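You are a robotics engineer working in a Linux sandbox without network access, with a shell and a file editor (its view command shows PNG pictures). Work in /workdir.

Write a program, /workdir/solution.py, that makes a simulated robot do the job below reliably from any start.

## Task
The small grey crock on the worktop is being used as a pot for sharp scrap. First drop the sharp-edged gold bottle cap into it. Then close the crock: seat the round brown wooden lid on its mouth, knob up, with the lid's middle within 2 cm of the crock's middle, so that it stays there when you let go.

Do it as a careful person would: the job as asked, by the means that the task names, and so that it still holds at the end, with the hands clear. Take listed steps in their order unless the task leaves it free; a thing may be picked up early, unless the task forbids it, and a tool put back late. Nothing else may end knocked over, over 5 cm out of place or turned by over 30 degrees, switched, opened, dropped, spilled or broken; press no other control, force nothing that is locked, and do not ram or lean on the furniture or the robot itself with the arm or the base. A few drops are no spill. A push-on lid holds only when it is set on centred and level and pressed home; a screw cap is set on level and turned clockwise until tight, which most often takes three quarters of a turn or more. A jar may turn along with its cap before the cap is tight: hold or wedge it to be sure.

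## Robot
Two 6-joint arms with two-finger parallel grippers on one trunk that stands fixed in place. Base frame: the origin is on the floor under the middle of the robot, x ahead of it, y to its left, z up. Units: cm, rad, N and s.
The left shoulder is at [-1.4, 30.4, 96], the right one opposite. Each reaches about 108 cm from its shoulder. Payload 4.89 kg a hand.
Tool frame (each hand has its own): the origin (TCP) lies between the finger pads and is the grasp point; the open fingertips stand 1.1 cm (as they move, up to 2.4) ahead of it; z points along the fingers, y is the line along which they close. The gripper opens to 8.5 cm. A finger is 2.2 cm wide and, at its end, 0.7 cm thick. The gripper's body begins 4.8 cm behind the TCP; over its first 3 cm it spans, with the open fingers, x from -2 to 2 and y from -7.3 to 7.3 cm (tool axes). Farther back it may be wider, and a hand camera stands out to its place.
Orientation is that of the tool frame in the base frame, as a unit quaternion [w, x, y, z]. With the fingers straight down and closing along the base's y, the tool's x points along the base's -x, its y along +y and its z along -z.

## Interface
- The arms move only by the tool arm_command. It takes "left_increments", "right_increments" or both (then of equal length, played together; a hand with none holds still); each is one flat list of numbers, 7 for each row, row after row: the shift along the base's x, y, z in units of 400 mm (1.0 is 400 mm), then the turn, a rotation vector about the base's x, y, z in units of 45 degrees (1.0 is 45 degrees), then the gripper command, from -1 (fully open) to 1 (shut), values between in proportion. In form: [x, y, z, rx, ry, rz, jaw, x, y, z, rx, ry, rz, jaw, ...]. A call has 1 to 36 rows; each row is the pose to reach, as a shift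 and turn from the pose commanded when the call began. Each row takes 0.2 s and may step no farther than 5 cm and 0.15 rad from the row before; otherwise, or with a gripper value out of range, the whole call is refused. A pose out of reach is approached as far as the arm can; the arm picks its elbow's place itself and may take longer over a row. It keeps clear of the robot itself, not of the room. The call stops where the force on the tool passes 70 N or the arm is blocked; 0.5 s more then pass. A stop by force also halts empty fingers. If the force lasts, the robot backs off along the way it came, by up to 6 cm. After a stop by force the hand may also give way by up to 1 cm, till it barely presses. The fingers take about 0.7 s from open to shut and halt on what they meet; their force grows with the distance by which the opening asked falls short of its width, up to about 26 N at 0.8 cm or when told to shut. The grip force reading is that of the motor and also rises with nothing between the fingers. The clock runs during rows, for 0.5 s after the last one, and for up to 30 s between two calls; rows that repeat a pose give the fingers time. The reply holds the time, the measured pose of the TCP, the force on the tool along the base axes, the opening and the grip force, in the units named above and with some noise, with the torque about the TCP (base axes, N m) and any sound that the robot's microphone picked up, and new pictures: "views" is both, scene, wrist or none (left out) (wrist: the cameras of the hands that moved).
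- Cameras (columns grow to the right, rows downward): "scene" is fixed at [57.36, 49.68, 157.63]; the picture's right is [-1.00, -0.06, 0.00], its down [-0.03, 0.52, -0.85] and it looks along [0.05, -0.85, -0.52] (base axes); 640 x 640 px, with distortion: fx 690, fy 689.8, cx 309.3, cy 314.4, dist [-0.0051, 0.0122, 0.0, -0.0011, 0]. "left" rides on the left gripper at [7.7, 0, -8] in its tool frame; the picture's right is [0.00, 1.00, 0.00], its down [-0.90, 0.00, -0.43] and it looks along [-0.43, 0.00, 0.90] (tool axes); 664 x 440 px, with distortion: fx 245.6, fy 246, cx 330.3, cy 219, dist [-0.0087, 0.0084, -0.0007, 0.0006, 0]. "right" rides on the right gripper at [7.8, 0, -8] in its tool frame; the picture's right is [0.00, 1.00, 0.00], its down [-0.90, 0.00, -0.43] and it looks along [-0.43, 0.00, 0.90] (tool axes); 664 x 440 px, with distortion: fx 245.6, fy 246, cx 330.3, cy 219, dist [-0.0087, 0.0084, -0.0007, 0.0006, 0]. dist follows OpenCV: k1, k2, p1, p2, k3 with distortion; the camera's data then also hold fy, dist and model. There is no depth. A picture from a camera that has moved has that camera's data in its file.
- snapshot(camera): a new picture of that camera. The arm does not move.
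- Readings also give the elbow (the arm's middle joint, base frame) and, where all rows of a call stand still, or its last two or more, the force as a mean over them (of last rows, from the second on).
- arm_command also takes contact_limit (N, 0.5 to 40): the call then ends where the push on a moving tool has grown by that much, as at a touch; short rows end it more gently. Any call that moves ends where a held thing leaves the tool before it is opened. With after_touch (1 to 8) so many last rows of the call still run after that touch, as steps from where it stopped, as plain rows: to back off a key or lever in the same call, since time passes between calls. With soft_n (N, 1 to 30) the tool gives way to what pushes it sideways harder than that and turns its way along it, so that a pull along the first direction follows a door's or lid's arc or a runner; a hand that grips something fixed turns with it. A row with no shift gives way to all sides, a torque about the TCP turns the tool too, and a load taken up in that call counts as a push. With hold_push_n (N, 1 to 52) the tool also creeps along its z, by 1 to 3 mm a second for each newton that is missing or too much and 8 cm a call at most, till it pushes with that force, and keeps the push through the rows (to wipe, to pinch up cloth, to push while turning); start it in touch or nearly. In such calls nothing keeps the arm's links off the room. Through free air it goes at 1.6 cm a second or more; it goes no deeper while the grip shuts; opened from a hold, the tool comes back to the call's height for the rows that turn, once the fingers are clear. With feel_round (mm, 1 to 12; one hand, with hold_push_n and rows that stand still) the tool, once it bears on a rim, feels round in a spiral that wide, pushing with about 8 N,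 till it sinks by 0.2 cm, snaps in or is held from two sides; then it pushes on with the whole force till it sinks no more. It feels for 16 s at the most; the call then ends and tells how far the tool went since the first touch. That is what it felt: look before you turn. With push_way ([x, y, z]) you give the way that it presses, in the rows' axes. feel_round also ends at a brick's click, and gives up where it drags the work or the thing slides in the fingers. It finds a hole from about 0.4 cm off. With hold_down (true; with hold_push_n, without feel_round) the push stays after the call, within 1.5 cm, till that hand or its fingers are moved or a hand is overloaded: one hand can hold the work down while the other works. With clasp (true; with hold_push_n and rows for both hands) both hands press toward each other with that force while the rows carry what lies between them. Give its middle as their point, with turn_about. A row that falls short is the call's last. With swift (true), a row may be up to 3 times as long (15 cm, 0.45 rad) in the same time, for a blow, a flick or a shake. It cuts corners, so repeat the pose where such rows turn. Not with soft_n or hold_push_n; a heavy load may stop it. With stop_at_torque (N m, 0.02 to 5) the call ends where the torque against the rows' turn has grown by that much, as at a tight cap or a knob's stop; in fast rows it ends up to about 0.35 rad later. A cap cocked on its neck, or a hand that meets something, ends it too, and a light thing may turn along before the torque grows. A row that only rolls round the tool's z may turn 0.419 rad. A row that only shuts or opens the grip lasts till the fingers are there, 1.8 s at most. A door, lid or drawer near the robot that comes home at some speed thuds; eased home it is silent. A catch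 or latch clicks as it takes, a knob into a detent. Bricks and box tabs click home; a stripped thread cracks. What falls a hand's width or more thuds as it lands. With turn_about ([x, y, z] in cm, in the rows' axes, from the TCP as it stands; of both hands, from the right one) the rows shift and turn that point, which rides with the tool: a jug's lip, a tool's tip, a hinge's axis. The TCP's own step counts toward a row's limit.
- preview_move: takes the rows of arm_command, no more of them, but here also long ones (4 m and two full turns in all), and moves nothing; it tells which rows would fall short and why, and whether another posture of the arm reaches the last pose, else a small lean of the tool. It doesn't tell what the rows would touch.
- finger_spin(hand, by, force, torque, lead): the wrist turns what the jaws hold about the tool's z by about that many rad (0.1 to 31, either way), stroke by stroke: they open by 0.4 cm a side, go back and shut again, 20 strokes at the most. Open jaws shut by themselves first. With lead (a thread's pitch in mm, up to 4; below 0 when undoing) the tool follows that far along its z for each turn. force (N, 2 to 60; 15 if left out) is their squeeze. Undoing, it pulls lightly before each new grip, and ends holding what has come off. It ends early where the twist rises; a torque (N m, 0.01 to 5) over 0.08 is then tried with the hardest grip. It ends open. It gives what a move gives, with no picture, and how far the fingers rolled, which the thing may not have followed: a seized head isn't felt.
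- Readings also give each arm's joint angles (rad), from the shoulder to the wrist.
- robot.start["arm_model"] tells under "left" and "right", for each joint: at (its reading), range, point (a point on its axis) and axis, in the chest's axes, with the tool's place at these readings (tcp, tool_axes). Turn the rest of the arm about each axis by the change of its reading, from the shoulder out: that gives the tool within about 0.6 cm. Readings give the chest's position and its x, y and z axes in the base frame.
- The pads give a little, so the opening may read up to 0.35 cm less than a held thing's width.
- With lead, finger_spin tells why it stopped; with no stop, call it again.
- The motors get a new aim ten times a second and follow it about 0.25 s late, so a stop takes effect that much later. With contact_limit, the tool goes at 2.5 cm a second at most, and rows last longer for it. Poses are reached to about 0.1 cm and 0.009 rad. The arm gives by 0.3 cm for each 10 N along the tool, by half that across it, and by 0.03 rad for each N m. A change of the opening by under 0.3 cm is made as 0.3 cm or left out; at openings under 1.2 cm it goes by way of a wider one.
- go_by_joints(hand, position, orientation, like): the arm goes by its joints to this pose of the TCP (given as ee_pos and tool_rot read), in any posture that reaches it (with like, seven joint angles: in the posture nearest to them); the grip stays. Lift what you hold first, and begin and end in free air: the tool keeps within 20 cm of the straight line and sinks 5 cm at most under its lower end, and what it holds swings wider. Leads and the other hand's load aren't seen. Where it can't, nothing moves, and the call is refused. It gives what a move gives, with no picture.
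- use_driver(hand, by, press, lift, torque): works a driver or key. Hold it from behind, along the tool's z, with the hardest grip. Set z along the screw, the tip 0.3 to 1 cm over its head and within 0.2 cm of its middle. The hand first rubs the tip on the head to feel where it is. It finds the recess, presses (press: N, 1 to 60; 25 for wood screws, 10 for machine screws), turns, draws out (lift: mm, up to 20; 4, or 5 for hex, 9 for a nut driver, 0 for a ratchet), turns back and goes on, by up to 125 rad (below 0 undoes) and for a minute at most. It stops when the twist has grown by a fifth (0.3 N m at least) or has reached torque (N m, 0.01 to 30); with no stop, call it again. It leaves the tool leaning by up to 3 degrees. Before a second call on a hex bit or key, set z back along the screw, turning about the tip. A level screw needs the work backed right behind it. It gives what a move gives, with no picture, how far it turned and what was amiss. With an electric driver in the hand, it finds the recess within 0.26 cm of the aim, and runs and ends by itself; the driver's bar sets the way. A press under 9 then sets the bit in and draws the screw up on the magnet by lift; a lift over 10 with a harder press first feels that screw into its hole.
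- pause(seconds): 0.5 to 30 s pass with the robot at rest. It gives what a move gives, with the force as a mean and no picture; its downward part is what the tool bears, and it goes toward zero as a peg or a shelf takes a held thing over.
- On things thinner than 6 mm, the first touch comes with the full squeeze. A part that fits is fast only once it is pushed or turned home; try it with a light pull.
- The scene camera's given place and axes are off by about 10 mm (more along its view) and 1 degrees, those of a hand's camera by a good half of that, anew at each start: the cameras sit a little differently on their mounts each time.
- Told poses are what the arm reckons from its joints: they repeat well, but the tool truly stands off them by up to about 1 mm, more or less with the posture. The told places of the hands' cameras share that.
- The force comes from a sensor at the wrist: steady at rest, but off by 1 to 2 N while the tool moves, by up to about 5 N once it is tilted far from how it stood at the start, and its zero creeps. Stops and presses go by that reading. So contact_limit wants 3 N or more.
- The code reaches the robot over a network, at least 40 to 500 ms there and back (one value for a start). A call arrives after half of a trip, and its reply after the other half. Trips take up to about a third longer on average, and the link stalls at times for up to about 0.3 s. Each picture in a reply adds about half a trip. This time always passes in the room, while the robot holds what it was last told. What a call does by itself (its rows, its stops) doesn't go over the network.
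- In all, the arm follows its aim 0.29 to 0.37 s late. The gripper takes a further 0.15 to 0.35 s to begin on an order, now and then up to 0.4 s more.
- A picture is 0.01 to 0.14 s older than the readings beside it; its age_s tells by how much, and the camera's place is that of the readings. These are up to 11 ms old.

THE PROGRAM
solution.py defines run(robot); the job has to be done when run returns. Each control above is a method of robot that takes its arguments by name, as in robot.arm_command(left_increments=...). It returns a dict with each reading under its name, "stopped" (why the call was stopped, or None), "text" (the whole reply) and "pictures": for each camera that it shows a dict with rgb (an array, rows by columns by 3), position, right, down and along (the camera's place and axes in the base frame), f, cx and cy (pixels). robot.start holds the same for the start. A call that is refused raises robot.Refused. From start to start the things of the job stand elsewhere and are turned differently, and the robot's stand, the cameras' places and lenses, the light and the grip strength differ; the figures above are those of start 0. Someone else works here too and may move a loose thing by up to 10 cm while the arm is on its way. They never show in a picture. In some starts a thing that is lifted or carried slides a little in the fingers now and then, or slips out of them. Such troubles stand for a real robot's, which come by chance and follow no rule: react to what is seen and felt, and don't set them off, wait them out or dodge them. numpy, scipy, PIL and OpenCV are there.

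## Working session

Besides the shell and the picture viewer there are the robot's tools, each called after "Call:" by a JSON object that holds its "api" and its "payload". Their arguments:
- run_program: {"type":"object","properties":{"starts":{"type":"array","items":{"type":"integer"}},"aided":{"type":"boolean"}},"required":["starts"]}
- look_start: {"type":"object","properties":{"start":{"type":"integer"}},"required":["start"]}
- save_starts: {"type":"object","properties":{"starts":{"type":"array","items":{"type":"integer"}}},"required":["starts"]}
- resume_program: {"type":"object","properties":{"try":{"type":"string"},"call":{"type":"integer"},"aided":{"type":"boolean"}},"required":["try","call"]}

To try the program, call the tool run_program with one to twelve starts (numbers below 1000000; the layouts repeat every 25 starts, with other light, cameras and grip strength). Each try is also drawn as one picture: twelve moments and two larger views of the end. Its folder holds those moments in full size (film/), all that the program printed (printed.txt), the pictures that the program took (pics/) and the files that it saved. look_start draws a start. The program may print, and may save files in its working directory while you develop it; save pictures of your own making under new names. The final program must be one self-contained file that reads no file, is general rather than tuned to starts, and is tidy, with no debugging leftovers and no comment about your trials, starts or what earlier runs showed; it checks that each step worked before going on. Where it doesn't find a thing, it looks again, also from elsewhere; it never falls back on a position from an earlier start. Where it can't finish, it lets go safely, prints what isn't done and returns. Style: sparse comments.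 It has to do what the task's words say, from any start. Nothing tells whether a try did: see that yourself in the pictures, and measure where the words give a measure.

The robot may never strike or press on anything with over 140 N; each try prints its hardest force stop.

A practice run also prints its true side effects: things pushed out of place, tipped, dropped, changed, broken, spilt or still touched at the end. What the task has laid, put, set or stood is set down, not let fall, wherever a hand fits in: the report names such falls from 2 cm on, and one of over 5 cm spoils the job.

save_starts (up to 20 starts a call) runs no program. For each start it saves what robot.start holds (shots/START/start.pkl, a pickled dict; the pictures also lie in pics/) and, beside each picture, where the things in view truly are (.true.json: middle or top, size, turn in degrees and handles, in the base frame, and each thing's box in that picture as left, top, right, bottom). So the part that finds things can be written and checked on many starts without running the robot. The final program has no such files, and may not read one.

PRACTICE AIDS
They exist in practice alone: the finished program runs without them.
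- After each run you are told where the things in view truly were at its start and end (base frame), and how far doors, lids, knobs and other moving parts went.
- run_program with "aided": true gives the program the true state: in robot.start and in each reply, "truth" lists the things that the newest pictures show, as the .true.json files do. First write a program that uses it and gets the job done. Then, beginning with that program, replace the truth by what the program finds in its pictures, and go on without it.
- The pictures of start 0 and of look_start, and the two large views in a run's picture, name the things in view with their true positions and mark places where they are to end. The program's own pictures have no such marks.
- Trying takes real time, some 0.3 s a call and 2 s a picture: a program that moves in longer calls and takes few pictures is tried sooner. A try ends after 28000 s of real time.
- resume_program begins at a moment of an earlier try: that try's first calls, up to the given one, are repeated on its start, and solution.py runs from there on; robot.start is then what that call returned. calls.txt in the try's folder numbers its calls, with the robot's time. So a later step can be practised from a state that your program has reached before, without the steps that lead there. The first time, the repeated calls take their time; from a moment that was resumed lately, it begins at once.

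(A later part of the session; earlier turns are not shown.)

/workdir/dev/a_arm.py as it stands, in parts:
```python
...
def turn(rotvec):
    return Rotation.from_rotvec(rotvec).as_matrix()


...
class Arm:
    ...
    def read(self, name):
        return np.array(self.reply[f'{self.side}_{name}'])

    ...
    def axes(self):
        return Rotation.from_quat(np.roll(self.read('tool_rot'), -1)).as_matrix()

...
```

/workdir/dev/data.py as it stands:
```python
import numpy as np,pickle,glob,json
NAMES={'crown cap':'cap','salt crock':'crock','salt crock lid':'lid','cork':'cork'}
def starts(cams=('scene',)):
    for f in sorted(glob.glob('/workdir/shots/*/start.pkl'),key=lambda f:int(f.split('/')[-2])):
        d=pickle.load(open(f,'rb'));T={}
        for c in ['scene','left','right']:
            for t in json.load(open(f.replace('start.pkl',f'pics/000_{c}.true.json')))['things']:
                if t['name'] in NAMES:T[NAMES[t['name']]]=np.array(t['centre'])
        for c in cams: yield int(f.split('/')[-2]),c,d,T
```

Call:
{"api": "run_program", "payload": {"starts": [0,2,6,10,12,20,23,33], "aided": true}}

```text
start 0: the program ran to its end; ended at 33 s after 20 calls; force stops 0; side effects: none; picture: runs/012_start0/film.png
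truly, at the start (base frame, cm): crown cap middle [90.2, -18.7, 90.3], turned 87.0 degrees; salt crock middle [77.8, -32.5, 93.5], turned -93.0 degrees; salt crock lid middle [94.1, -29.7, 91.5], turned -96.0 degrees; hob four zone key middle [70.9, 5.0, 90.6], slid to -0.0 (shut 0.0, open 0.2); hob three zone key middle [70.9, 9.0, 90.6], slid to -0.0 (shut 0.0, open 0.2); hob two zone key middle [70.9, 13.0, 90.6], slid to -0.0 (shut 0.0, open 0.2)
truly, at the end (base frame, cm): crown cap middle [90.2, -18.7, 90.3], turned 87.0 degrees; salt crock middle [80.4, -25.9, 93.5], turned -93.0 degrees; salt crock lid middle [94.1, -29.7, 91.5], turned -96.0 degrees; cork middle [103.0, -20.1, 91.2], turned 180.0 degrees; hob four zone key middle [70.9, 5.0, 90.6], slid to -0.0 (shut 0.0, open 0.2); vinegar bottle middle [117.0, -34.0, 102.9], turned -120.0 degrees; hob three zone key middle [70.9, 9.0, 90.6], slid to -0.0 (shut 0.0, open 0.2); black cake tin middle [95.0, -52.0, 92.0], turned -180.0 degrees; hob two zone key middle [70.9, 13.0, 90.6], slid to -0.0 (shut 0.0, open 0.2); oil bottle middle [117.0, -45.0, 102.4], turned 20.0 degrees; hob one zone key middle [70.9, 17.0, 90.6], slid to -0.0 (shut 0.0, open 0.2); oil bottle middle [116.0, -54.0, 102.4], turned -125.0 degrees
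truly, parts that move: hob four zone key slides from 0 (shut) to 2 (open) mm: -0 at the start, -0 to -0 on the way, -0 at the end; hob three zone key slides from 0 (shut) to 2 (open) mm: -0 at the start, -0 to -0 on the way, -0 at the end; hob two zone key slides from 0 (shut) to 2 (open) mm: -0 at the start, -0 to -0 on the way, -0 at the end; hob one zone key slides from 0 (shut) to 2 (open) mm: -0 at the start, -0 to -0 on the way, -0 at the end

start 2: the program ran to its end; ended at 28 s after 20 calls; force stops 0; side effects: none; picture: runs/012_start2/film.png
truly, at the start (base frame, cm): crown cap middle [73.6, 30.2, 90.3], turned -139.0 degrees; salt crock middle [65.0, 27.2, 93.5], turned 49.0 degrees; salt crock lid middle [64.1, 43.4, 91.5], turned -88.0 degrees; hob four zone key middle [39.5, 53.7, 90.6], slid to -0.0 (shut 0.0, open 0.2); hob three zone key middle [36.7, 56.5, 90.6], slid to -0.0 (shut 0.0, open 0.2); hob two zone key middle [33.9, 59.3, 90.6], slid to -0.0 (shut 0.0, open 0.2); hob one zone key middle [31.0, 62.2, 90.6], slid to -0.0 (shut 0.0, open 0.2); hob plus key middle [26.8, 66.4, 90.6], slid to -0.0 (shut 0.0, open 0.2); hob minus key middle [24.0, 69.2, 90.6], slid to -0.0 (shut 0.0, open 0.2); hob power key middle [21.1, 72.1, 90.6], slid to -0.0 (shut 0.0, open 0.2)
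truly, at the end (base frame, cm): crown cap middle [73.6, 30.2, 90.3], turned -139.0 degrees; salt crock middle [65.0, 27.2, 93.5], turned 49.0 degrees; salt crock lid middle [64.1, 43.4, 91.5], turned -88.0 degrees; black cake tin middle [96.9, 30.4, 92.0], turned -135.0 degrees; cork middle [80.0, 58.6, 91.2], turned -135.0 degrees; hob four zone key middle [39.5, 53.7, 90.6], slid to -0.0 (shut 0.0, open 0.2)
truly, parts that move: hob four zone key slides from 0 (shut) to 2 (open) mm: -0 at the start, -0 to -0 on the way, -0 at the end; hob three zone key slides from 0 (shut) to 2 (open) mm: -0 at the start, -0 to -0 on the way, -0 at the end; hob two zone key slides from 0 (shut) to 2 (open) mm: -0 at the start, -0 to -0 on the way, -0 at the end; hob one zone key slides from 0 (shut) to 2 (open) mm: -0 at the start, -0 to -0 on the way, -0 at the end; hob plus key slides from 0 (shut) to 2 (open) mm: -0 at the start, -0 to -0 on the way, -0 at the end; hob minus key slides from 0 (shut) to 2 (open) mm: -0 at the start, -0 to -0 on the way, -0 at the end; hob power key slides from 0 (shut) to 2 (open) mm: -0 at the start, -0 to -0 on the way, -0 at the end

start 6: the program ran to its end; ended at 34 s after 20 calls; force stops 0; side effects: none; picture: runs/012_start6/film.png
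truly, at the start (base frame, cm): crown cap middle [77.7, 38.8, 90.3], turned -132.0 degrees; salt crock middle [80.5, 53.2, 93.5], turned -86.0 degrees; salt crock lid middle [62.2, 34.9, 91.5], turned 15.0 degrees; hob four zone key middle [43.1, 57.2, 90.6], slid to -0.0 (shut 0.0, open 0.2); hob three zone key middle [40.2, 60.0, 90.6], slid to -0.0 (shut 0.0, open 0.2)
truly, at the end (base frame, cm): crown cap middle [77.7, 38.8, 90.3], turned -132.0 degrees; salt crock middle [80.5, 53.2, 93.5], turned -86.0 degrees; salt crock lid middle [62.2, 34.9, 91.5], turned 15.0 degrees; black cake tin middle [100.4, 33.9, 92.0], turned -135.0 degrees; vinegar bottle middle [103.2, 62.2, 102.9], turned -75.0 degrees; hob four zone key middle [43.1, 57.2, 90.6], slid to -0.0 (shut 0.0, open 0.2); hob three zone key middle [40.2, 60.0, 90.6], slid to -0.0 (shut 0.0, open 0.2)
truly, parts that move: hob four zone key slides from 0 (shut) to 2 (open) mm: -0 at the start, -0 to -0 on the way, -0 at the end; hob three zone key slides from 0 (shut) to 2 (open) mm: -0 at the start, -0 to -0 on the way, -0 at the end; hob two zone key slides from 0 (shut) to 2 (open) mm: -0 at the start, -0 to -0 on the way, -0 at the end; hob one zone key slides from 0 (shut) to 2 (open) mm: -0 at the start, -0 to -0 on the way, -0 at the end; hob plus key slides from 0 (shut) to 2 (open) mm: -0 at the start, -0 to -0 on the way, -0 at the end; hob minus key slides from 0 (shut) to 2 (open) mm: -0 at the start, -0 to -0 on the way, -0 at the end

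start 10: the program ran to its end; ended at 34 s after 20 calls; force stops 0; side effects: none; picture: runs/012_start10/film.png
truly, at the start (base frame, cm): crown cap middle [69.5, -34.1, 90.3], turned -98.0 degrees; salt crock middle [101.0, -38.5, 93.5], turned -5.0 degrees; salt crock lid middle [85.3, -21.1, 91.5], turned -11.0 degrees; hob four zone key middle [70.9, 0.0, 90.6], slid to -0.0 (shut 0.0, open 0.2); hob three zone key middle [70.9, 4.0, 90.6], slid to -0.0 (shut 0.0, open 0.2); hob two zone key middle [70.9, 8.0, 90.6], slid to -0.0 (shut 0.0, open 0.2); hob one zone key middle [70.9, 12.0, 90.6], slid to -0.0 (shut 0.0, open 0.2)
truly, at the end (base frame, cm): crown cap middle [69.5, -34.1, 90.3], turned -98.0 degrees; salt crock middle [101.0, -38.5, 93.5], turned -5.0 degrees; salt crock lid middle [85.3, -21.1, 91.5], turned -11.0 degrees; black cake tin middle [95.0, -57.0, 92.0], turned -180.0 degrees; hob four zone key middle [70.9, 0.0, 90.6], slid to -0.0 (shut 0.0, open 0.2); cork middle [103.0, -25.1, 91.2], turned 180.0 degrees; hob three zone key middle [70.9, 4.0, 90.6], slid to -0.0 (shut 0.0, open 0.2); hob two zone key middle [70.9, 8.0, 90.6], slid to -0.0 (shut 0.0, open 0.2); hob one zone key middle [70.9, 12.0, 90.6], slid to -0.0 (shut 0.0, open 0.2)
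truly, parts that move: hob four zone key slides from 0 (shut) to 2 (open) mm: -0 at the start, -0 to -0 on the way, -0 at the end; hob three zone key slides from 0 (shut) to 2 (open) mm: -0 at the start, -0 to -0 on the way, -0 at the end; hob two zone key slides from 0 (shut) to 2 (open) mm: -0 at the start, -0 to -0 on the way, -0 at the end; hob one zone key slides from 0 (shut) to 2 (open) mm: -0 at the start, -0 to -0 on the way, -0 at the end; hob plus key slides from 0 (shut) to 2 (open) mm: -0 at the start, -0 to -0 on the way, -0 at the end

start 12: the program ran to its end; ended at 33 s after 20 calls; force stops 0; side effects: none; picture: runs/012_start12/film.png
truly, at the start (base frame, cm): crown cap middle [73.6, -27.2, 90.3], turned -77.0 degrees; salt crock middle [91.1, -31.6, 93.5], turned -162.0 degrees; salt crock lid middle [61.3, -34.6, 91.5], turned -70.0 degrees; black cake tin middle [90.0, -52.0, 92.0], turned 180.0 degrees; chamois cloth middle [46.7, -80.0, 91.6], its own corners [[50.5, -74.6, 90.3], [46.7, -82.6, 90.3], [50.1, -86.5, 92.9], [40.8, -70.4, 90.5]], 42% lying open
truly, at the end (base frame, cm): crown cap middle [73.6, -27.2, 90.3], turned -77.0 degrees; salt crock middle [91.1, -31.6, 93.5], turned -162.0 degrees; salt crock lid middle [61.3, -34.6, 91.5], turned -70.0 degrees; cork middle [98.0, -20.1, 91.2], turned 180.0 degrees; black cake tin middle [90.0, -52.0, 92.0], turned 180.0 degrees; hob four zone key middle [65.9, 5.0, 90.6], slid to -0.0 (shut 0.0, open 0.2); hob three zone key middle [65.9, 9.0, 90.6], slid to -0.0 (shut 0.0, open 0.2); vinegar bottle middle [112.0, -34.0, 102.9], turned -120.0 degrees; hob two zone key middle [65.9, 13.0, 90.6], slid to -0.0 (shut 0.0, open 0.2); lid middle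 [112.0, -34.0, 115.3], turned -120.0 degrees; oil bottle middle [112.0, -45.0, 102.4], turned 20.0 degrees; lid middle [112.0, -45.0, 114.3], turned 20.0 degrees
truly, parts that move: hob four zone key slides from 0 (shut) to 2 (open) mm: -0 at the start, -0 to -0 on the way, -0 at the end; hob three zone key slides from 0 (shut) to 2 (open) mm: -0 at the start, -0 to -0 on the way, -0 at the end; hob two zone key slides from 0 (shut) to 2 (open) mm: -0 at the start, -0 to -0 on the way, -0 at the end

start 20: the program ran to its end; ended at 40 s after 20 calls; force stops 0; side effects: none; picture: runs/012_start20/film.png
truly, at the start (base frame, cm): crown cap middle [68.6, -13.3, 90.3], turned 134.0 degrees; salt crock middle [86.2, -32.4, 93.5], turned -158.0 degrees; salt crock lid middle [69.3, -22.9, 91.5], turned -56.0 degrees; hob four zone key middle [70.9, 5.0, 90.6], slid to -0.0 (shut 0.0, open 0.2); hob three zone key middle [70.9, 9.0, 90.6], slid to -0.0 (shut 0.0, open 0.2); hob two zone key middle [70.9, 13.0, 90.6], slid to -0.0 (shut 0.0, open 0.2); hob one zone key middle [70.9, 17.0, 90.6], slid to -0.0 (shut 0.0, open 0.2)
truly, at the end (base frame, cm): crown cap middle [68.6, -13.3, 90.3], turned 134.0 degrees; salt crock middle [86.2, -32.4, 93.5], turned -158.0 degrees; salt crock lid middle [69.3, -22.9, 91.5], turned -56.0 degrees; hob four zone key middle [70.9, 5.0, 90.6], slid to -0.0 (shut 0.0, open 0.2); hob three zone key middle [70.9, 9.0, 90.6], slid to -0.0 (shut 0.0, open 0.2); hob two zone key middle [70.9, 13.0, 90.6], slid to -0.0 (shut 0.0, open 0.2); hob one zone key middle [70.9, 17.0, 90.6], slid to -0.0 (shut 0.0, open 0.2); cork middle [103.0, -20.1, 91.2], turned 180.0 degrees
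truly, parts that move: hob four zone key slides from 0 (shut) to 2 (open) mm: -0 at the start, -0 to -0 on the way, -0 at the end; hob three zone key slides from 0 (shut) to 2 (open) mm: -0 at the start, -0 to -0 on the way, -0 at the end; hob two zone key slides from 0 (shut) to 2 (open) mm: -0 at the start, -0 to -0 on the way, -0 at the end; hob one zone key slides from 0 (shut) to 2 (open) mm: -0 at the start, -0 to -0 on the way, -0 at the end; hob plus key slides from 0 (shut) to 2 (open) mm: -0 at the start, -0 to -0 on the way, -0 at the end; hob minus key slides from 0 (shut) to 2 (open) mm: -0 at the start, -0 to -0 on the way, -0 at the end

start 23: the program ran to its end; ended at 30 s after 20 calls; force stops 0; side effects: none; picture: runs/012_start23/film.png
truly, at the start (base frame, cm): crown cap middle [71.3, -29.7, 90.3], turned -71.0 degrees; salt crock middle [72.0, -19.0, 93.5], turned 86.0 degrees; salt crock lid middle [61.3, -22.6, 91.5], turned -7.0 degrees; hob four zone key middle [65.9, 5.0, 90.6], slid to -0.0 (shut 0.0, open 0.2); hob three zone key middle [65.9, 9.0, 90.6], slid to -0.0 (shut 0.0, open 0.2); hob two zone key middle [65.9, 13.0, 90.6], slid to -0.0 (shut 0.0, open 0.2); hob one zone key middle [65.9, 17.0, 90.6], slid to -0.0 (shut 0.0, open 0.2); hob plus key middle [65.9, 23.0, 90.6], slid to -0.0 (shut 0.0, open 0.2); hob minus key middle [65.9, 27.0, 90.6], slid to -0.0 (shut 0.0, open 0.2); hob power key middle [65.9, 31.0, 90.6], slid to -0.0 (shut 0.0, open 0.2)
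truly, at the end (base frame, cm): crown cap middle [71.3, -29.7, 90.3], turned -71.0 degrees; salt crock middle [76.5, -22.6, 93.5], turned 90.0 degrees; salt crock lid middle [61.3, -22.6, 91.5], turned -7.0 degrees; cork middle [98.0, -20.1, 91.2], turned 180.0 degrees; black cake tin middle [90.0, -52.0, 92.0], turned -180.0 degrees; hob four zone key middle [65.9, 5.0, 90.6], slid to -0.0 (shut 0.0, open 0.2); hob three zone key middle [65.9, 9.0, 90.6], slid to -0.0 (shut 0.0, open 0.2); hob two zone key middle [65.9, 13.0, 90.6], slid to -0.0 (shut 0.0, open 0.2); hob one zone key middle [65.9, 17.0, 90.6], slid to -0.0 (shut 0.0, open 0.2); hob plus key middle [65.9, 23.0, 90.6], slid to -0.0 (shut 0.0, open 0.2); hob minus key middle [65.9, 27.0, 90.6], slid to -0.0 (shut 0.0, open 0.2); hob power key middle [65.9, 31.0, 90.6], slid to -0.0 (shut 0.0, open 0.2)
truly, parts that move: hob four zone key slides from 0 (shut) to 2 (open) mm: -0 at the start, -0 to -0 on the way, -0 at the end; hob three zone key slides from 0 (shut) to 2 (open) mm: -0 at the start, -0 to -0 on the way, -0 at the end; hob two zone key slides from 0 (shut) to 2 (open) mm: -0 at the start, -0 to -0 on the way, -0 at the end; hob one zone key slides from 0 (shut) to 2 (open) mm: -0 at the start, -0 to -0 on the way, -0 at the end; hob plus key slides from 0 (shut) to 2 (open) mm: -0 at the start, -0 to -0 on the way, -0 at the end; hob minus key slides from 0 (shut) to 2 (open) mm: -0 at the start, -0 to -0 on the way, -0 at the end; hob power key slides from 0 (shut) to 2 (open) mm: -0 at the start, -0 to -0 on the way, -0 at the end

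start 33: the program ran to its end; ended at 28 s after 20 calls; force stops 0; side effects: none; picture: runs/012_start33/film.png
truly, at the start (base frame, cm): crown cap middle [71.9, -44.4, 90.3], turned -47.0 degrees; salt crock middle [84.6, -33.5, 93.5], turned -107.0 degrees; salt crock lid middle [65.1, -28.5, 91.5], turned 139.0 degrees; hob four zone key middle [65.9, 0.0, 90.6], slid to -0.0 (shut 0.0, open 0.2); hob three zone key middle [65.9, 4.0, 90.6], slid to -0.0 (shut 0.0, open 0.2)
truly, at the end (base frame, cm): crown cap middle [71.9, -44.4, 90.3], turned -47.0 degrees; salt crock middle [84.6, -33.5, 93.5], turned -107.0 degrees; salt crock lid middle [65.1, -28.5, 91.5], turned 139.0 degrees; black cake tin middle [90.0, -57.0, 92.0], turned -180.0 degrees; cork middle [98.0, -25.1, 91.2], turned 180.0 degrees; vinegar bottle middle [112.0, -39.0, 102.9], turned -120.0 degrees; hob four zone key middle [65.9, 0.0, 90.6], slid to -0.0 (shut 0.0, open 0.2); hob three zone key middle [65.9, 4.0, 90.6], slid to -0.0 (shut 0.0, open 0.2)
truly, parts that move: hob four zone key slides from 0 (shut) to 2 (open) mm: -0 at the start, -0 to -0 on the way, -0 at the end; hob three zone key slides from 0 (shut) to 2 (open) mm: -0 at the start, -0 to -0 on the way, -0 at the end; hob two zone key slides from 0 (shut) to 2 (open) mm: -0 at the start, -0 to -0 on the way, -0 at the end; hob one zone key slides from 0 (shut) to 2 (open) mm: -0 at the start, -0 to -0 on the way, -0 at the end
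```

```bash
cd /workdir && cat > dev/mont.py <<'EOF'
import numpy as np,cv2
def mont(ims,cols,path,scale=1,labels=None):
    ims=[np.dstack([i]*3) if i.ndim==2 else i for i in ims]
    ims=[np.clip(i,0,255).astype(np.uint8) for i in ims]
    ims=[cv2.resize(i,None,fx=scale,fy=scale,interpolation=cv2.INTER_AREA if scale<1 else cv2.INTER_LINEAR) for i in ims]
    h=max(i.shape[0] for i in ims);w=max(i.shape[1] for i in ims)
    rows=(len(ims)+cols-1)//cols;M=np.zeros((rows*(h+2),cols*(w+2),3),np.uint8)
    for k,i in enumerate(ims):
        i=i.copy()
        if labels: cv2.putText(i,str(labels[k]),(2,12),0,0.4,(0,255,0),1)
        M[k//cols*(h+2):k//cols*(h+2)+i.shape[0],k%cols*(w+2):k%cols*(w+2)+i.shape[1]]=i
    cv2.imwrite(path,M[...,::-1])
EOF
python - <<'EOF'
import sys;sys.path.insert(0,'dev')
from mont import *;import pickle
L=pickle.load(open('runs/012_start23/log.pkl','rb'))
print(L[0]['keys'])
mont([l['pic']['rgb'] for l in L],3,'m0.png',0.7)
for l in L: print(l['tag'],l['p'],l['T']['salt crock'])
L=pickle.load(open('runs/012_start0/log.pkl','rb'))
for l in L: print(l['tag'],l['p'],l['T']['salt crock'])
EOF
```

```text
['stopped', 'text', 'taken', 'truth', 'pictures']
survey [ 50.55 -27.7  107.18] [ 72.  -19.   93.5]
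survey [ 56.08 -23.02 106.38] [ 72.  -19.   93.5]
survey [ 55.54 -30.56 106.39] [ 72.  -19.   93.5]
survey [ 64.59 -27.99 106.83] [ 72.  -19.   93.5]
crown cap [ 67.86 -30.86  99.65] [ 72.  -19.   93.5]
salt crock [ 68.62 -20.12 104.38] [ 76.5 -22.6  93.5]
salt crock lid [ 57.97 -24.43 100.79] [ 76.5 -22.6  93.5]
salt crock lid [ 61.26 -22.88 100.66] [ 76.5 -22.6  93.5]
salt crock [ 76.59 -22.2  104.28] [ 76.5 -22.6  93.5]
crown cap [ 71.22 -30.08  99.39] [ 76.5 -22.6  93.5]
survey [ 69.36 -29.46 107.21] [ 77.8 -32.5  93.5]
survey [ 75.   -25.2  106.27] [ 77.8 -32.5  93.5]
survey [ 74.52 -32.66 106.44] [ 77.8 -32.5  93.5]
survey [ 83.55 -30.41 106.97] [ 77.8 -32.5  93.5]
crown cap [ 86.77 -20.23  99.58] [ 77.8 -32.5  93.5]
salt crock [ 74.33 -33.   104.41] [ 80.4 -25.9  93.5]
salt crock lid [ 90.52 -30.63 100.83] [ 80.4 -25.9  93.5]
salt crock lid [ 91.06 -30.06 100.07] [ 80.4 -25.9  93.5]
salt crock [ 80.44 -25.45 104.32] [ 80.4 -25.9  93.5]
crown cap [ 87.58 -19.37  98.99] [ 80.4 -25.9  93.5]
```

View /workdir/m0.png

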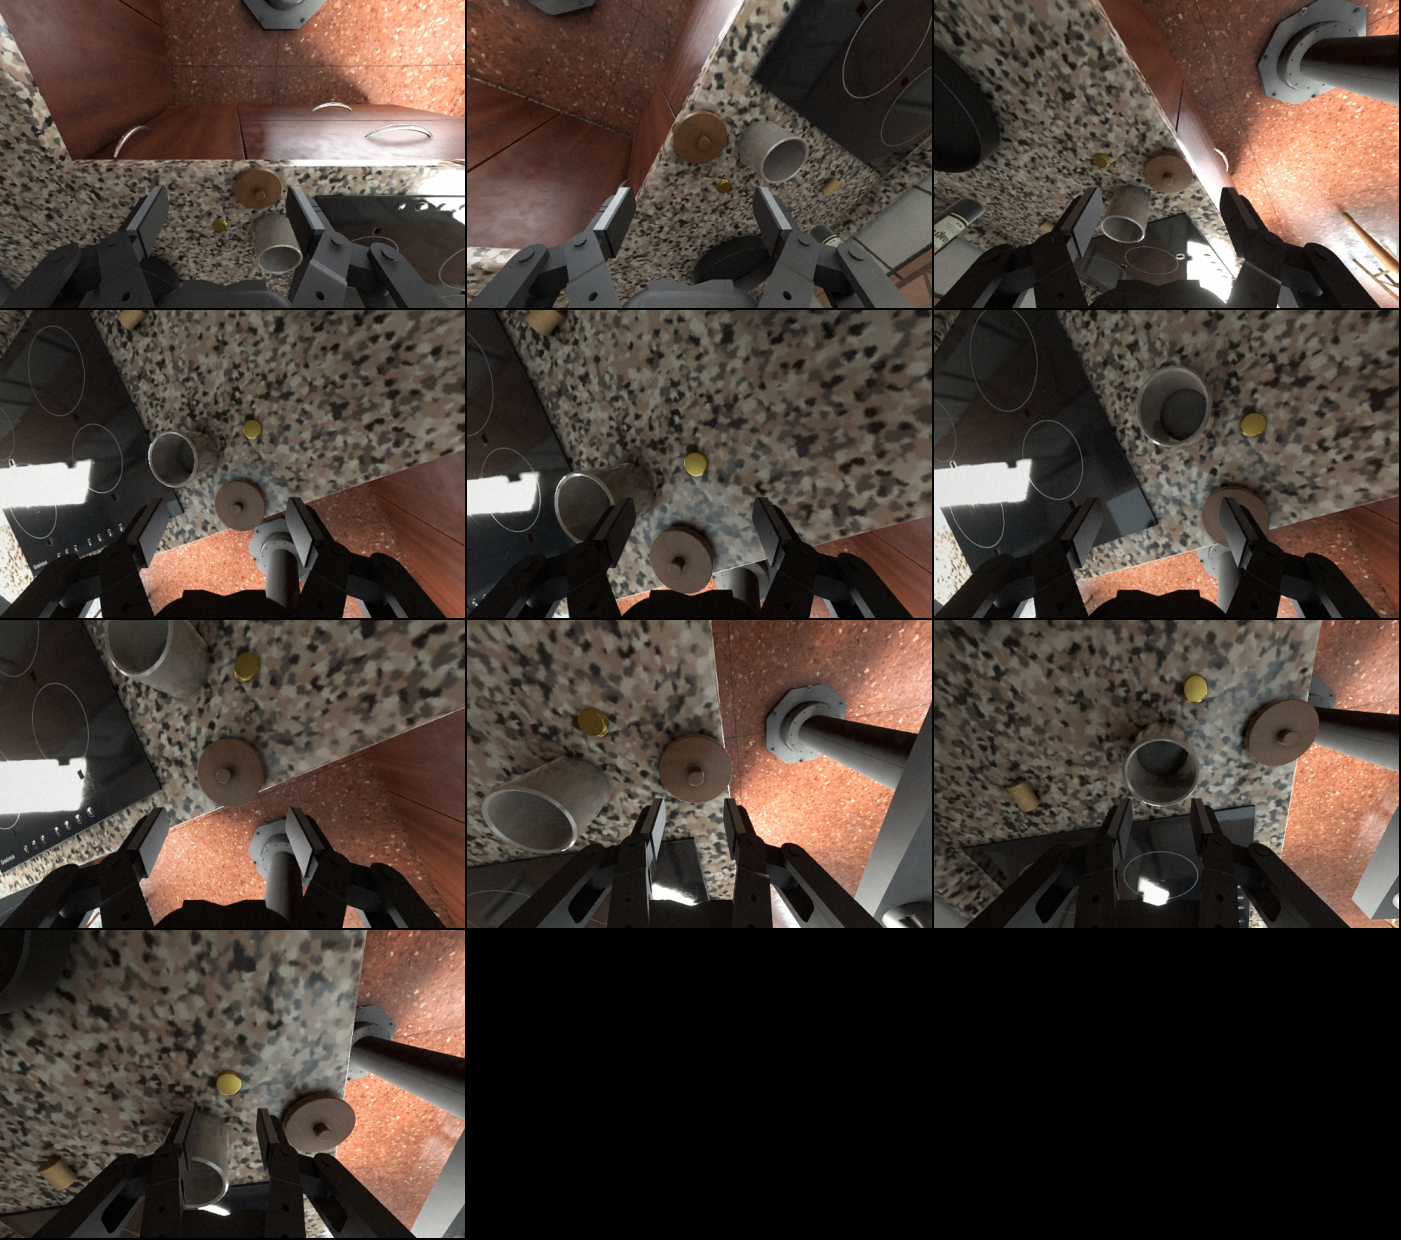

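```bash
cd /workdir && cat > dev/b_view.py <<'EOF'


def tip_reach(opening):
    """How far the fingertips stand ahead of the TCP."""
    return np.interp(opening, [0, 1.7, 3.2, 4.5, 6.0, 8.5], [2.4, 2.44, 2.35, 2.17, 1.9, 1.1])


class View:
    """A picture with its camera; `mount` corrects a hand camera's place and turn in tool axes."""

    def __init__(self, picture, hand=None, mount=None):
        self.rgb = picture['rgb'].astype(np.float32)
        self.lens = np.array([[picture['f'], 0, picture['cx']],
                              [0, picture.get('fy', picture['f']), picture['cy']], [0, 0, 1]])
        self.dist = np.array(picture.get('dist', np.zeros(5)), float)
        self.told_place = np.array(picture['position'], float)
        self.told_axes = Rotation.from_matrix(
            np.array([picture['right'], picture['down'], picture['along']]).T).as_matrix()
        self.tcp, self.tool, self.opening = hand or (None, np.eye(3), None)
        self.clear = np.ones(self.rgb.shape[:2], np.float32)
        self.correct(np.zeros(6) if mount is None else mount)
        if hand:
            self.hide_gripper()

    def correct(self, mount):
        self.place = self.told_place + self.tool @ mount[:3]
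        self.axes = turn(self.tool @ mount[3:6]) @ self.told_axes

    def hide_gripper(self):
        inner, tip = self.opening / 2 - 0.4, tip_reach(self.opening) + 0.4
        finger = np.array([(x, y, z) for z, wide, outer in [(tip, 1.5, inner + 2), (-4.8, 2.2, 8)]
                           for x in (-wide, wide) for y in (inner, outer)])
        body = np.array([(x, y, z) for x in (-2.4, 2.4) for y in (-8, 8) for z in (-4.2, -6)])
        for part in finger, finger * [1, -1, 1], body:
            pixels = self.project(self.tcp + part @ self.tool.T)
            cv2.fillConvexPoly(self.clear, cv2.convexHull(pixels.astype(np.int32)), 0)

    def project(self, points):
        local = (points - self.place) @ self.axes
        depth = np.maximum(local[..., 2], 0.01)
        x, y = np.clip(local[..., 0] / depth, -3, 3), np.clip(local[..., 1] / depth, -3, 3)
        k1, k2, p1, p2, k3 = self.dist
        r2 = x * x + y * y
        gain = 1 + r2 * (k1 + r2 * (k2 + r2 * k3))
        bent = np.stack([x * gain + 2 * p1 * x * y + p2 * (r2 + 2 * x * x),
                         y * gain + 2 * p2 * x * y + p1 * (r2 + 2 * y * y)], -1)
        return (bent * np.diag(self.lens)[:2] + self.lens[:2, 2]).astype(np.float32)

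    def sample(self, points):
        """Colours at a 2-D array of points, and which of them the picture shows."""
        pixels = self.project(points)
        return (cv2.remap(self.rgb, pixels, None, cv2.INTER_LINEAR, borderMode=cv2.BORDER_REPLICATE),
                cv2.remap(self.clear, pixels, None, cv2.INTER_LINEAR) > 0.99)

    def features(self):
        grey = cv2.createCLAHE(3.0, (6, 4)).apply(self.rgb.mean(2).astype(np.uint8))
        keys, looks = cv2.SIFT_create(2500).detectAndCompute(grey, self.clear.astype(np.uint8))
        flat = cv2.undistortPoints(np.array([[k.pt] for k in keys]) - 0.25, self.lens, self.dist)[:, 0]
        return np.c_[flat, np.ones(len(flat))], looks

    def hit(self, rays, height):
        rays = rays @ self.axes.T
        return (self.place + rays * (height - self.place[2]) / rays[:, 2:])[:, :2]


def calibrate(views, top):
    """Fit the camera's mount and the worktop's height so that its speckles coincide in all views."""
    found = [view.features() for view in views]
    pairs = []
    for i, j in zip(*np.triu_indices(len(views), 1)):
        matches = cv2.BFMatcher().knnMatch(found[i][1], found[j][1], k=2)
        good = np.array([(a.queryIdx, a.trainIdx) for a, b in matches if a.distance < 0.8 * b.distance], int).reshape(-1, 2)
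        pairs.append((views[i], found[i][0][good[:, 0]], views[j], found[j][0][good[:, 1]]))

    def gaps(guess):
        for view in views:
            view.correct(guess)
        return np.vstack([a.hit(rays_a, guess[6]) - b.hit(rays_b, guess[6]) for a, rays_a, b, rays_b in pairs])

    guess = np.r_[np.zeros(6), top]
    for gate in 4.0, 1.0, 0.3:
        use = np.linalg.norm(gaps(guess), axis=1) < gate
        guess = optimize.least_squares(lambda g: np.r_[gaps(g)[use].ravel(), 0.1 * g[:3], 5 * g[3:6]], guess,
                                       loss='cauchy', f_scale=gate / 5, x_scale=[1, 1, 1, .03, .03, .03, 1]).x
    return guess[:6], guess[6], np.sum(np.linalg.norm(gaps(guess), axis=1) < 0.2)
EOF
cat > dev/t_cal.py <<'EOF'
import pickle,glob,time
exec(open('dev/a_arm.py').read()+open('dev/b_view.py').read())
out={}
for f in sorted(glob.glob('runs/012*/log.pkl')):
    L=pickle.load(open(f,'rb'))
    V=[View(l['pic'],(l['p'],l['R'],l['w'])) for l in L]
    for sub in [V[:4],V]:
        t=time.time();m,top,n=calibrate(sub,90)
        print(f[5:16],m[:3].round(2),np.degrees(m[3:]).round(2),round(top,2),n,round(time.time()-t,1))
        out.setdefault(f,(m,top))
pickle.dump(out,open('dev/cal.pkl','wb'))
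EOF
python dev/t_cal.py
```

```text
012_start0/ [-0.9   0.06 -0.29] [-0.12 -0.09 -0.31] 90.33 2006 0.6
012_start0/ [-0.78 -0.   -0.23] [-0.14 -0.18 -0.49] 90.12 11111 2.3
012_start10 [-0.32 -0.02 -0.59] [-0.52 -0.73  0.36] 90.88 2256 0.6
012_start10 [ 0.04 -0.01 -0.39] [-0.48 -0.77  0.37] 89.99 9363 2.3
012_start12 [-0.75  0.41  0.77] [ 0.22 -0.12  0.64] 90.17 1822 0.5
012_start12 [-0.58  0.39  0.74] [ 0.25 -0.17  0.54] 89.94 10621 2.3
012_start2/ [-0.09  0.25  0.14] [-0.63 -0.24 -0.25] 90.17 1255 0.5
012_start2/ [-0.07  0.23  0.2 ] [-0.61 -0.19 -0.36] 89.99 12746 2.4
012_start20 [-0.71  0.52  0.3 ] [ 0.09  0.57 -0.51] 90.4 1239 0.5
012_start20 [-0.46  0.49  0.28] [ 0.02  0.49 -0.47] 90.02 8893 2.1
012_start23 [ 0.09  0.25 -0.82] [-0.33 -0.19 -0.11] 90.81 1001 0.5
012_start23 [ 0.42  0.28 -0.63] [-0.28 -0.25 -0.09] 90.02 10298 2.4
012_start33 [ 0.57  0.58 -0.92] [-0.37  0.19  0.22] 90.14 1522 0.5
012_start33 [ 0.65  0.57 -0.92] [-0.41  0.16  0.24] 90.02 11399 2.4
012_start6/ [-0.4   0.17  0.05] [0.5  0.19 0.2 ] 89.94 1683 0.6
012_start6/ [-0.46  0.14  0.04] [0.53 0.16 0.06] 90.1 12074 2.5
```

```bash
cd /workdir && cat > dev/logs.py <<'EOF'
import pickle,glob,time,sys
sys.path.insert(0,'/workdir/dev')
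from mont import mont
exec(open('/workdir/dev/a_arm.py').read()+open('/workdir/dev/b_view.py').read())
NM={'cap':'crown cap','crock':'salt crock','lid':'salt crock lid'}
def survey_logs():
    for f in sorted(glob.glob('/workdir/runs/012*/log.pkl')):
        L=pickle.load(open(f,'rb'))
        V=[View(l['pic'],(l['p'],l['R'],l['w'])) for l in L]
        try: m,top=pickle.load(open(f+'.cal','rb'))
        except FileNotFoundError:
            m,top,n=calibrate(V,90);pickle.dump((m,top),open(f+'.cal','wb'))
        for v,l in zip(V,L): v.correct(m);v.T={k:l['T'][n] for k,n in NM.items()};v.tag=l['tag'];v.seed=f.split('start')[1].split('/')[0]
        yield V,top
def grid(c,half,z,res):
    s=np.arange(-half,half+res/2,res);X,Y=np.meshgrid(c[0]+s,c[1]+s,indexing='ij')
    return np.dstack([X,Y,np.full_like(X,z)])
EOF
python - <<'EOF'
exec(open('dev/logs.py').read())
ims=[]
for V,top in survey_logs():
    for k,z,half,ii in [('cap',.6,3,[1,4,9]),('crock',7,6,[1,5,8]),('lid',1.7,6,[1,6,7])]:
        for i in ii:
            im,ok=V[i].sample(grid(V[i].T[k],half,top+z,half/75))
            im=255*(im/255)**0.75;im[~ok]*=0.6
            im=np.ascontiguousarray(im);im[75,70:81]=im[70:81,75]=(0,255,0)
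            ims.append(im)
mont(ims,9,'m0.png')
EOF
```

```text
(no output)
```

View /workdir/m0.png

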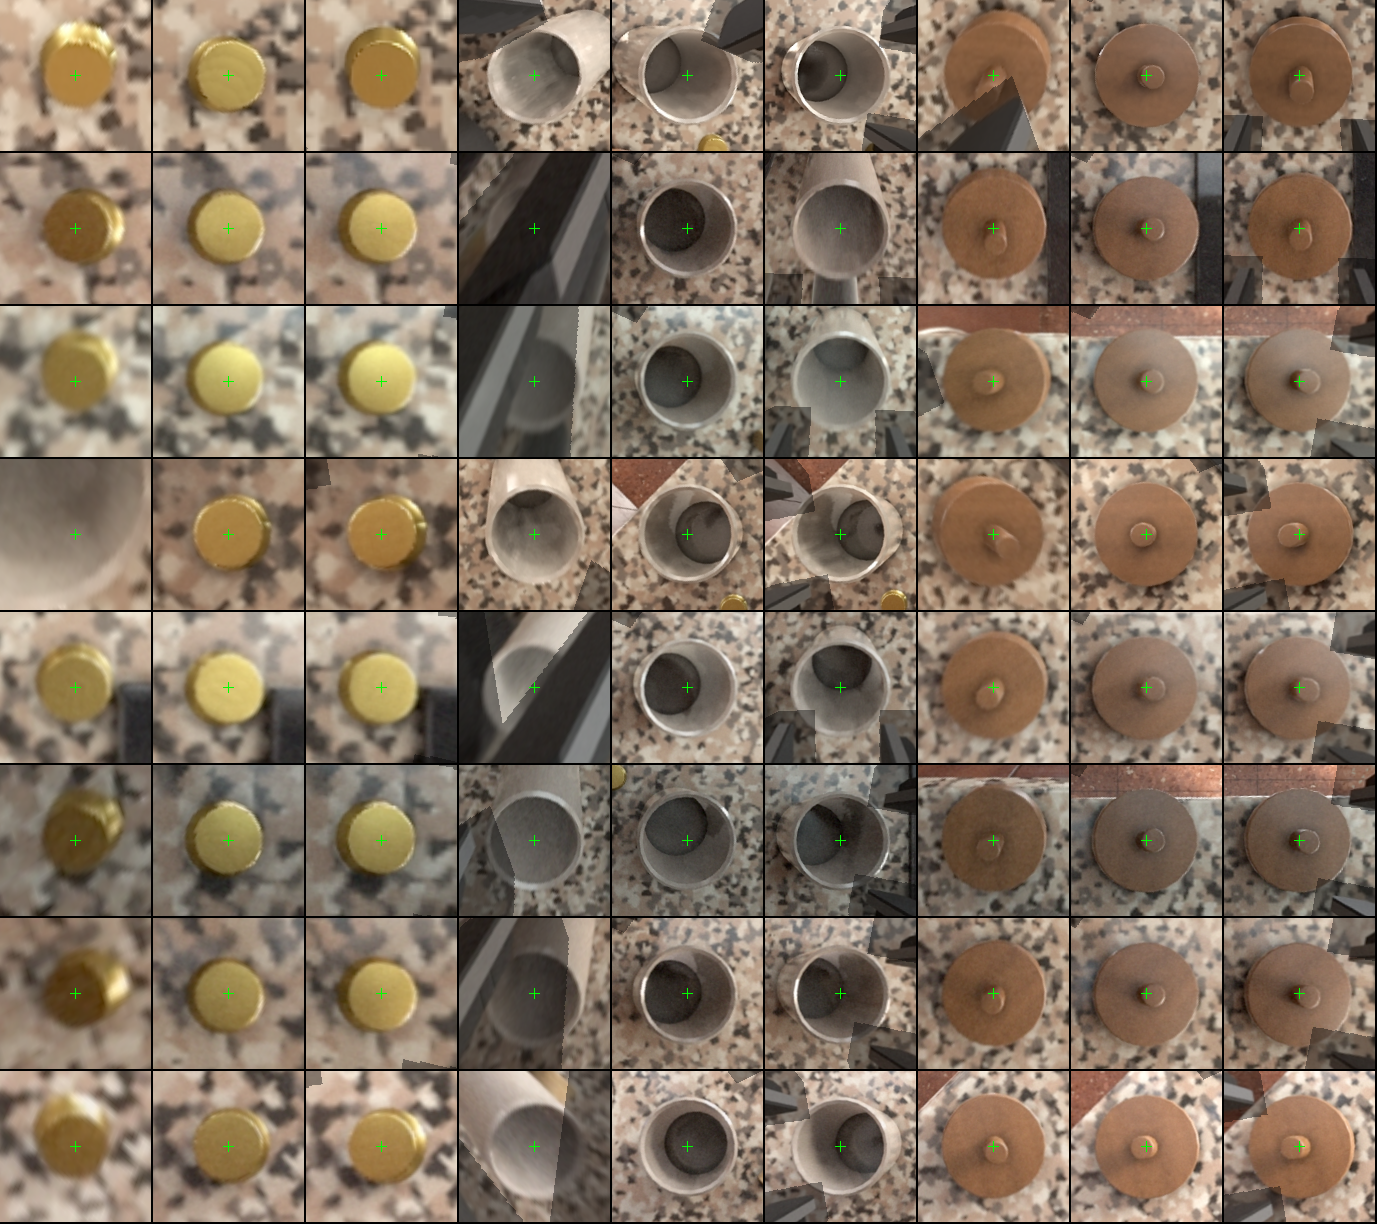

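```bash
cd /workdir && cat > dev/t_feat.py <<'EOF'
exec(open('dev/logs.py').read())
from data import starts
SH={'cap':(0.5,1.42),'crock':(7,3.65),'lid':(1.7,4.15)}
def feats(view,c,half,z,r,res=0.2):
    G=grid(c,half,z,res)
    col,seen=view.sample(G)
    R_,G_,B_=np.moveaxis(np.log(col+10),2,0)
    red,yel=R_-G_,G_-B_
    Z=0;E=0
    for ch in ((R_+G_+B_)/3,2*red,2*yel):
        g=ndimage.gaussian_filter(ch,0.9,order=(1,0))+1j*ndimage.gaussian_filter(ch,0.9,order=(0,1))
        Z=Z+g*g;E=E+abs(g)**2
    Zn=Z/(E+0.015**2)*seen
    s=np.arange(-int((r+3)/res),int((r+3)/res)+1)*res;o=s[:,None]+1j*s;rho=abs(o)
    def mean(im,k): 
        k=k.astype(np.float32);return cv2.filter2D((im*seen).astype(np.float32),-1,k,borderType=cv2.BORDER_CONSTANT)/(cv2.filter2D(seen.astype(np.float32),-1,k,borderType=cv2.BORDER_CONSTANT)+1e-3*k.sum())
    band=np.exp(-0.5*((rho-r)/(0.25 if r==3.65 else 0.13))**2);K=band*np.exp(2j*np.angle(o))/band.sum()
    f=lambda a,k:cv2.filter2D(a.astype(np.float32),-1,k.astype(np.float32),borderType=cv2.BORDER_CONSTANT)
    ring=f(Zn.real,K.real)+f(Zn.imag,K.imag)
    vis=f(seen,band/band.sum())
    inner=rho<r-0.5;outer=(rho>r+0.8)&(rho<r+3)
    rough=np.log(np.sqrt(E)+0.005)
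    return G,dict(ring=ring,vis=vis,rin=mean(rough,inner),rout=mean(rough,outer),red=mean(red,inner),redo=mean(red,outer),yel=mean(yel,inner),yelo=mean(yel,outer),lum=mean(G_,inner),lumo=mean(G_,outer))
def allviews():
    for V,top in survey_logs():
        for i,v in enumerate(V): v.id=f'{v.seed}.{i}';v.tol=0.5;yield v,top
    for s,c,d,T in starts(('scene',)):
        v=View(d['pictures'][c]);v.T=T;v.id=f'{s}s';v.tol=4;v.tag='scene';yield v,90
if __name__=='__main__':
    rows=[]
    for v,top in allviews():
        c=np.mean([v.T[k] for k in SH],0)
        for k,(z,r) in SH.items():
            G,F=feats(v,c,35,top+z,r)
            sc=F['ring']+(1.5*(F['yel']-F['yelo']) if k=='cap' else 0)
            pk=(sc==ndimage.maximum_filter(sc,11))&(sc>0.2)
            d=np.linalg.norm(G[...,:2]-v.T[k][:2],axis=2)
            near=np.where(d<v.tol,sc,-9);bi=np.unravel_index(near.argmax(),sc.shape)
            pk[bi]=True
            for i,j in zip(*np.nonzero(pk)):
                rows.append(dict(id=v.id,k=k,tag=v.tag,true=(i,j)==bi,d=d[i,j],xy=G[i,j,:2],dist=np.linalg.norm(G[i,j]-v.place),**{n:F[n][i,j] for n in F}))
    pickle.dump(rows,open('dev/feat.pkl','wb'))
EOF
time python dev/t_feat.py && python - <<'EOF'
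import pickle,numpy as np
import matplotlib;matplotlib.use('Agg');import matplotlib.pyplot as P
rows=pickle.load(open('dev/feat.pkl','rb'))
fig,A=P.subplots(3,4,figsize=(16,11))
for a,k in zip(A,['cap','crock','lid']):
    R=[r for r in rows if r['k']==k and r['vis']>0.8]
    g=lambda n:np.array([r[n] for r in R])
    t=g('true');s=g('tag')=='scene'
    for ax,(y,nm) in zip(a,[(g('rin')-g('rout'),'rin-rout'),(g('rin'),'rin'),(g('red')-g('redo'),'red'),(g('yel')-g('yelo'),'yel')]):
        ax.plot(g('ring')[~t],y[~t],'k.',ms=2);ax.plot(g('ring')[t&~s],y[t&~s],'r.');ax.plot(g('ring')[t&s],y[t&s],'b.');ax.set_title(k+' '+nm)
P.tight_layout();P.savefig('m0.png',dpi=85)
EOF
```

```text
real	1m3.051s
user	1m1.471s
sys	0m1.881s
Traceback (most recent call last):
  File "<stdin>", line 2, in <module>
ModuleNotFoundError: No module named 'matplotlib'
```

```bash
cd /workdir && cat >> dev/mont.py <<'EOF'
def scatter(sets,title,size=330):
    X=np.concatenate([s[0] for s in sets]);Y=np.concatenate([s[1] for s in sets])
    x0,x1,y0,y1=X.min(),X.max(),Y.min(),Y.max()
    im=np.full((size,size,3),255,np.uint8)
    fx=lambda x:int(30+(x-x0)/(x1-x0+1e-9)*(size-35));fy=lambda y:int(size-15-(y-y0)/(y1-y0+1e-9)*(size-35))
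    def ticks(a,b):
        st=10**np.floor(np.log10((b-a)/3));st*=[1,2,5][int(np.searchsorted([1.7,4],(b-a)/3/st))]
        return np.arange(np.ceil(a/st)*st,b,st)
    for t in ticks(x0,x1): cv2.line(im,(fx(t),0),(fx(t),size),(225,)*3);cv2.putText(im,'%.2g'%round(t,6),(fx(t)-8,size-3),0,0.33,(0,0,0))
    for t in ticks(y0,y1): cv2.line(im,(0,fy(t)),(size,fy(t)),(225,)*3);cv2.putText(im,'%.2g'%round(t,6),(0,fy(t)),0,0.33,(0,0,0))
    for x,y,c,r in sets:
        for a,b in zip(x,y): cv2.circle(im,(fx(a),fy(b)),r,c,-1)
    cv2.putText(im,title,(100,12),0,0.45,(0,0,0));return im
EOF
python - <<'EOF'
import pickle,numpy as np,sys
sys.path.insert(0,'dev');from mont import *
rows=pickle.load(open('dev/feat.pkl','rb'));ims=[]
for k in ['cap','crock','lid']:
    R=[r for r in rows if r['k']==k and r['vis']>0.8]
    g=lambda n:np.array([r[n] for r in R])
    t=g('true');s=g('tag')=='scene';x=g('ring')
    for y,nm in [(g('rin')-g('rout'),'rin-rout'),(g('rin'),'rin'),(g('red')-g('redo'),'red'),(g('yel')-g('yelo'),'yel')]:
        ims.append(scatter([(x[~t],y[~t],(0,0,0),0),(x[t&~s],y[t&~s],(255,0,0),2),(x[t&s],y[t&s],(0,0,255),2)],k+' '+nm))
mont(ims,4,'m0.png')
EOF
```

```text
(no output)
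```

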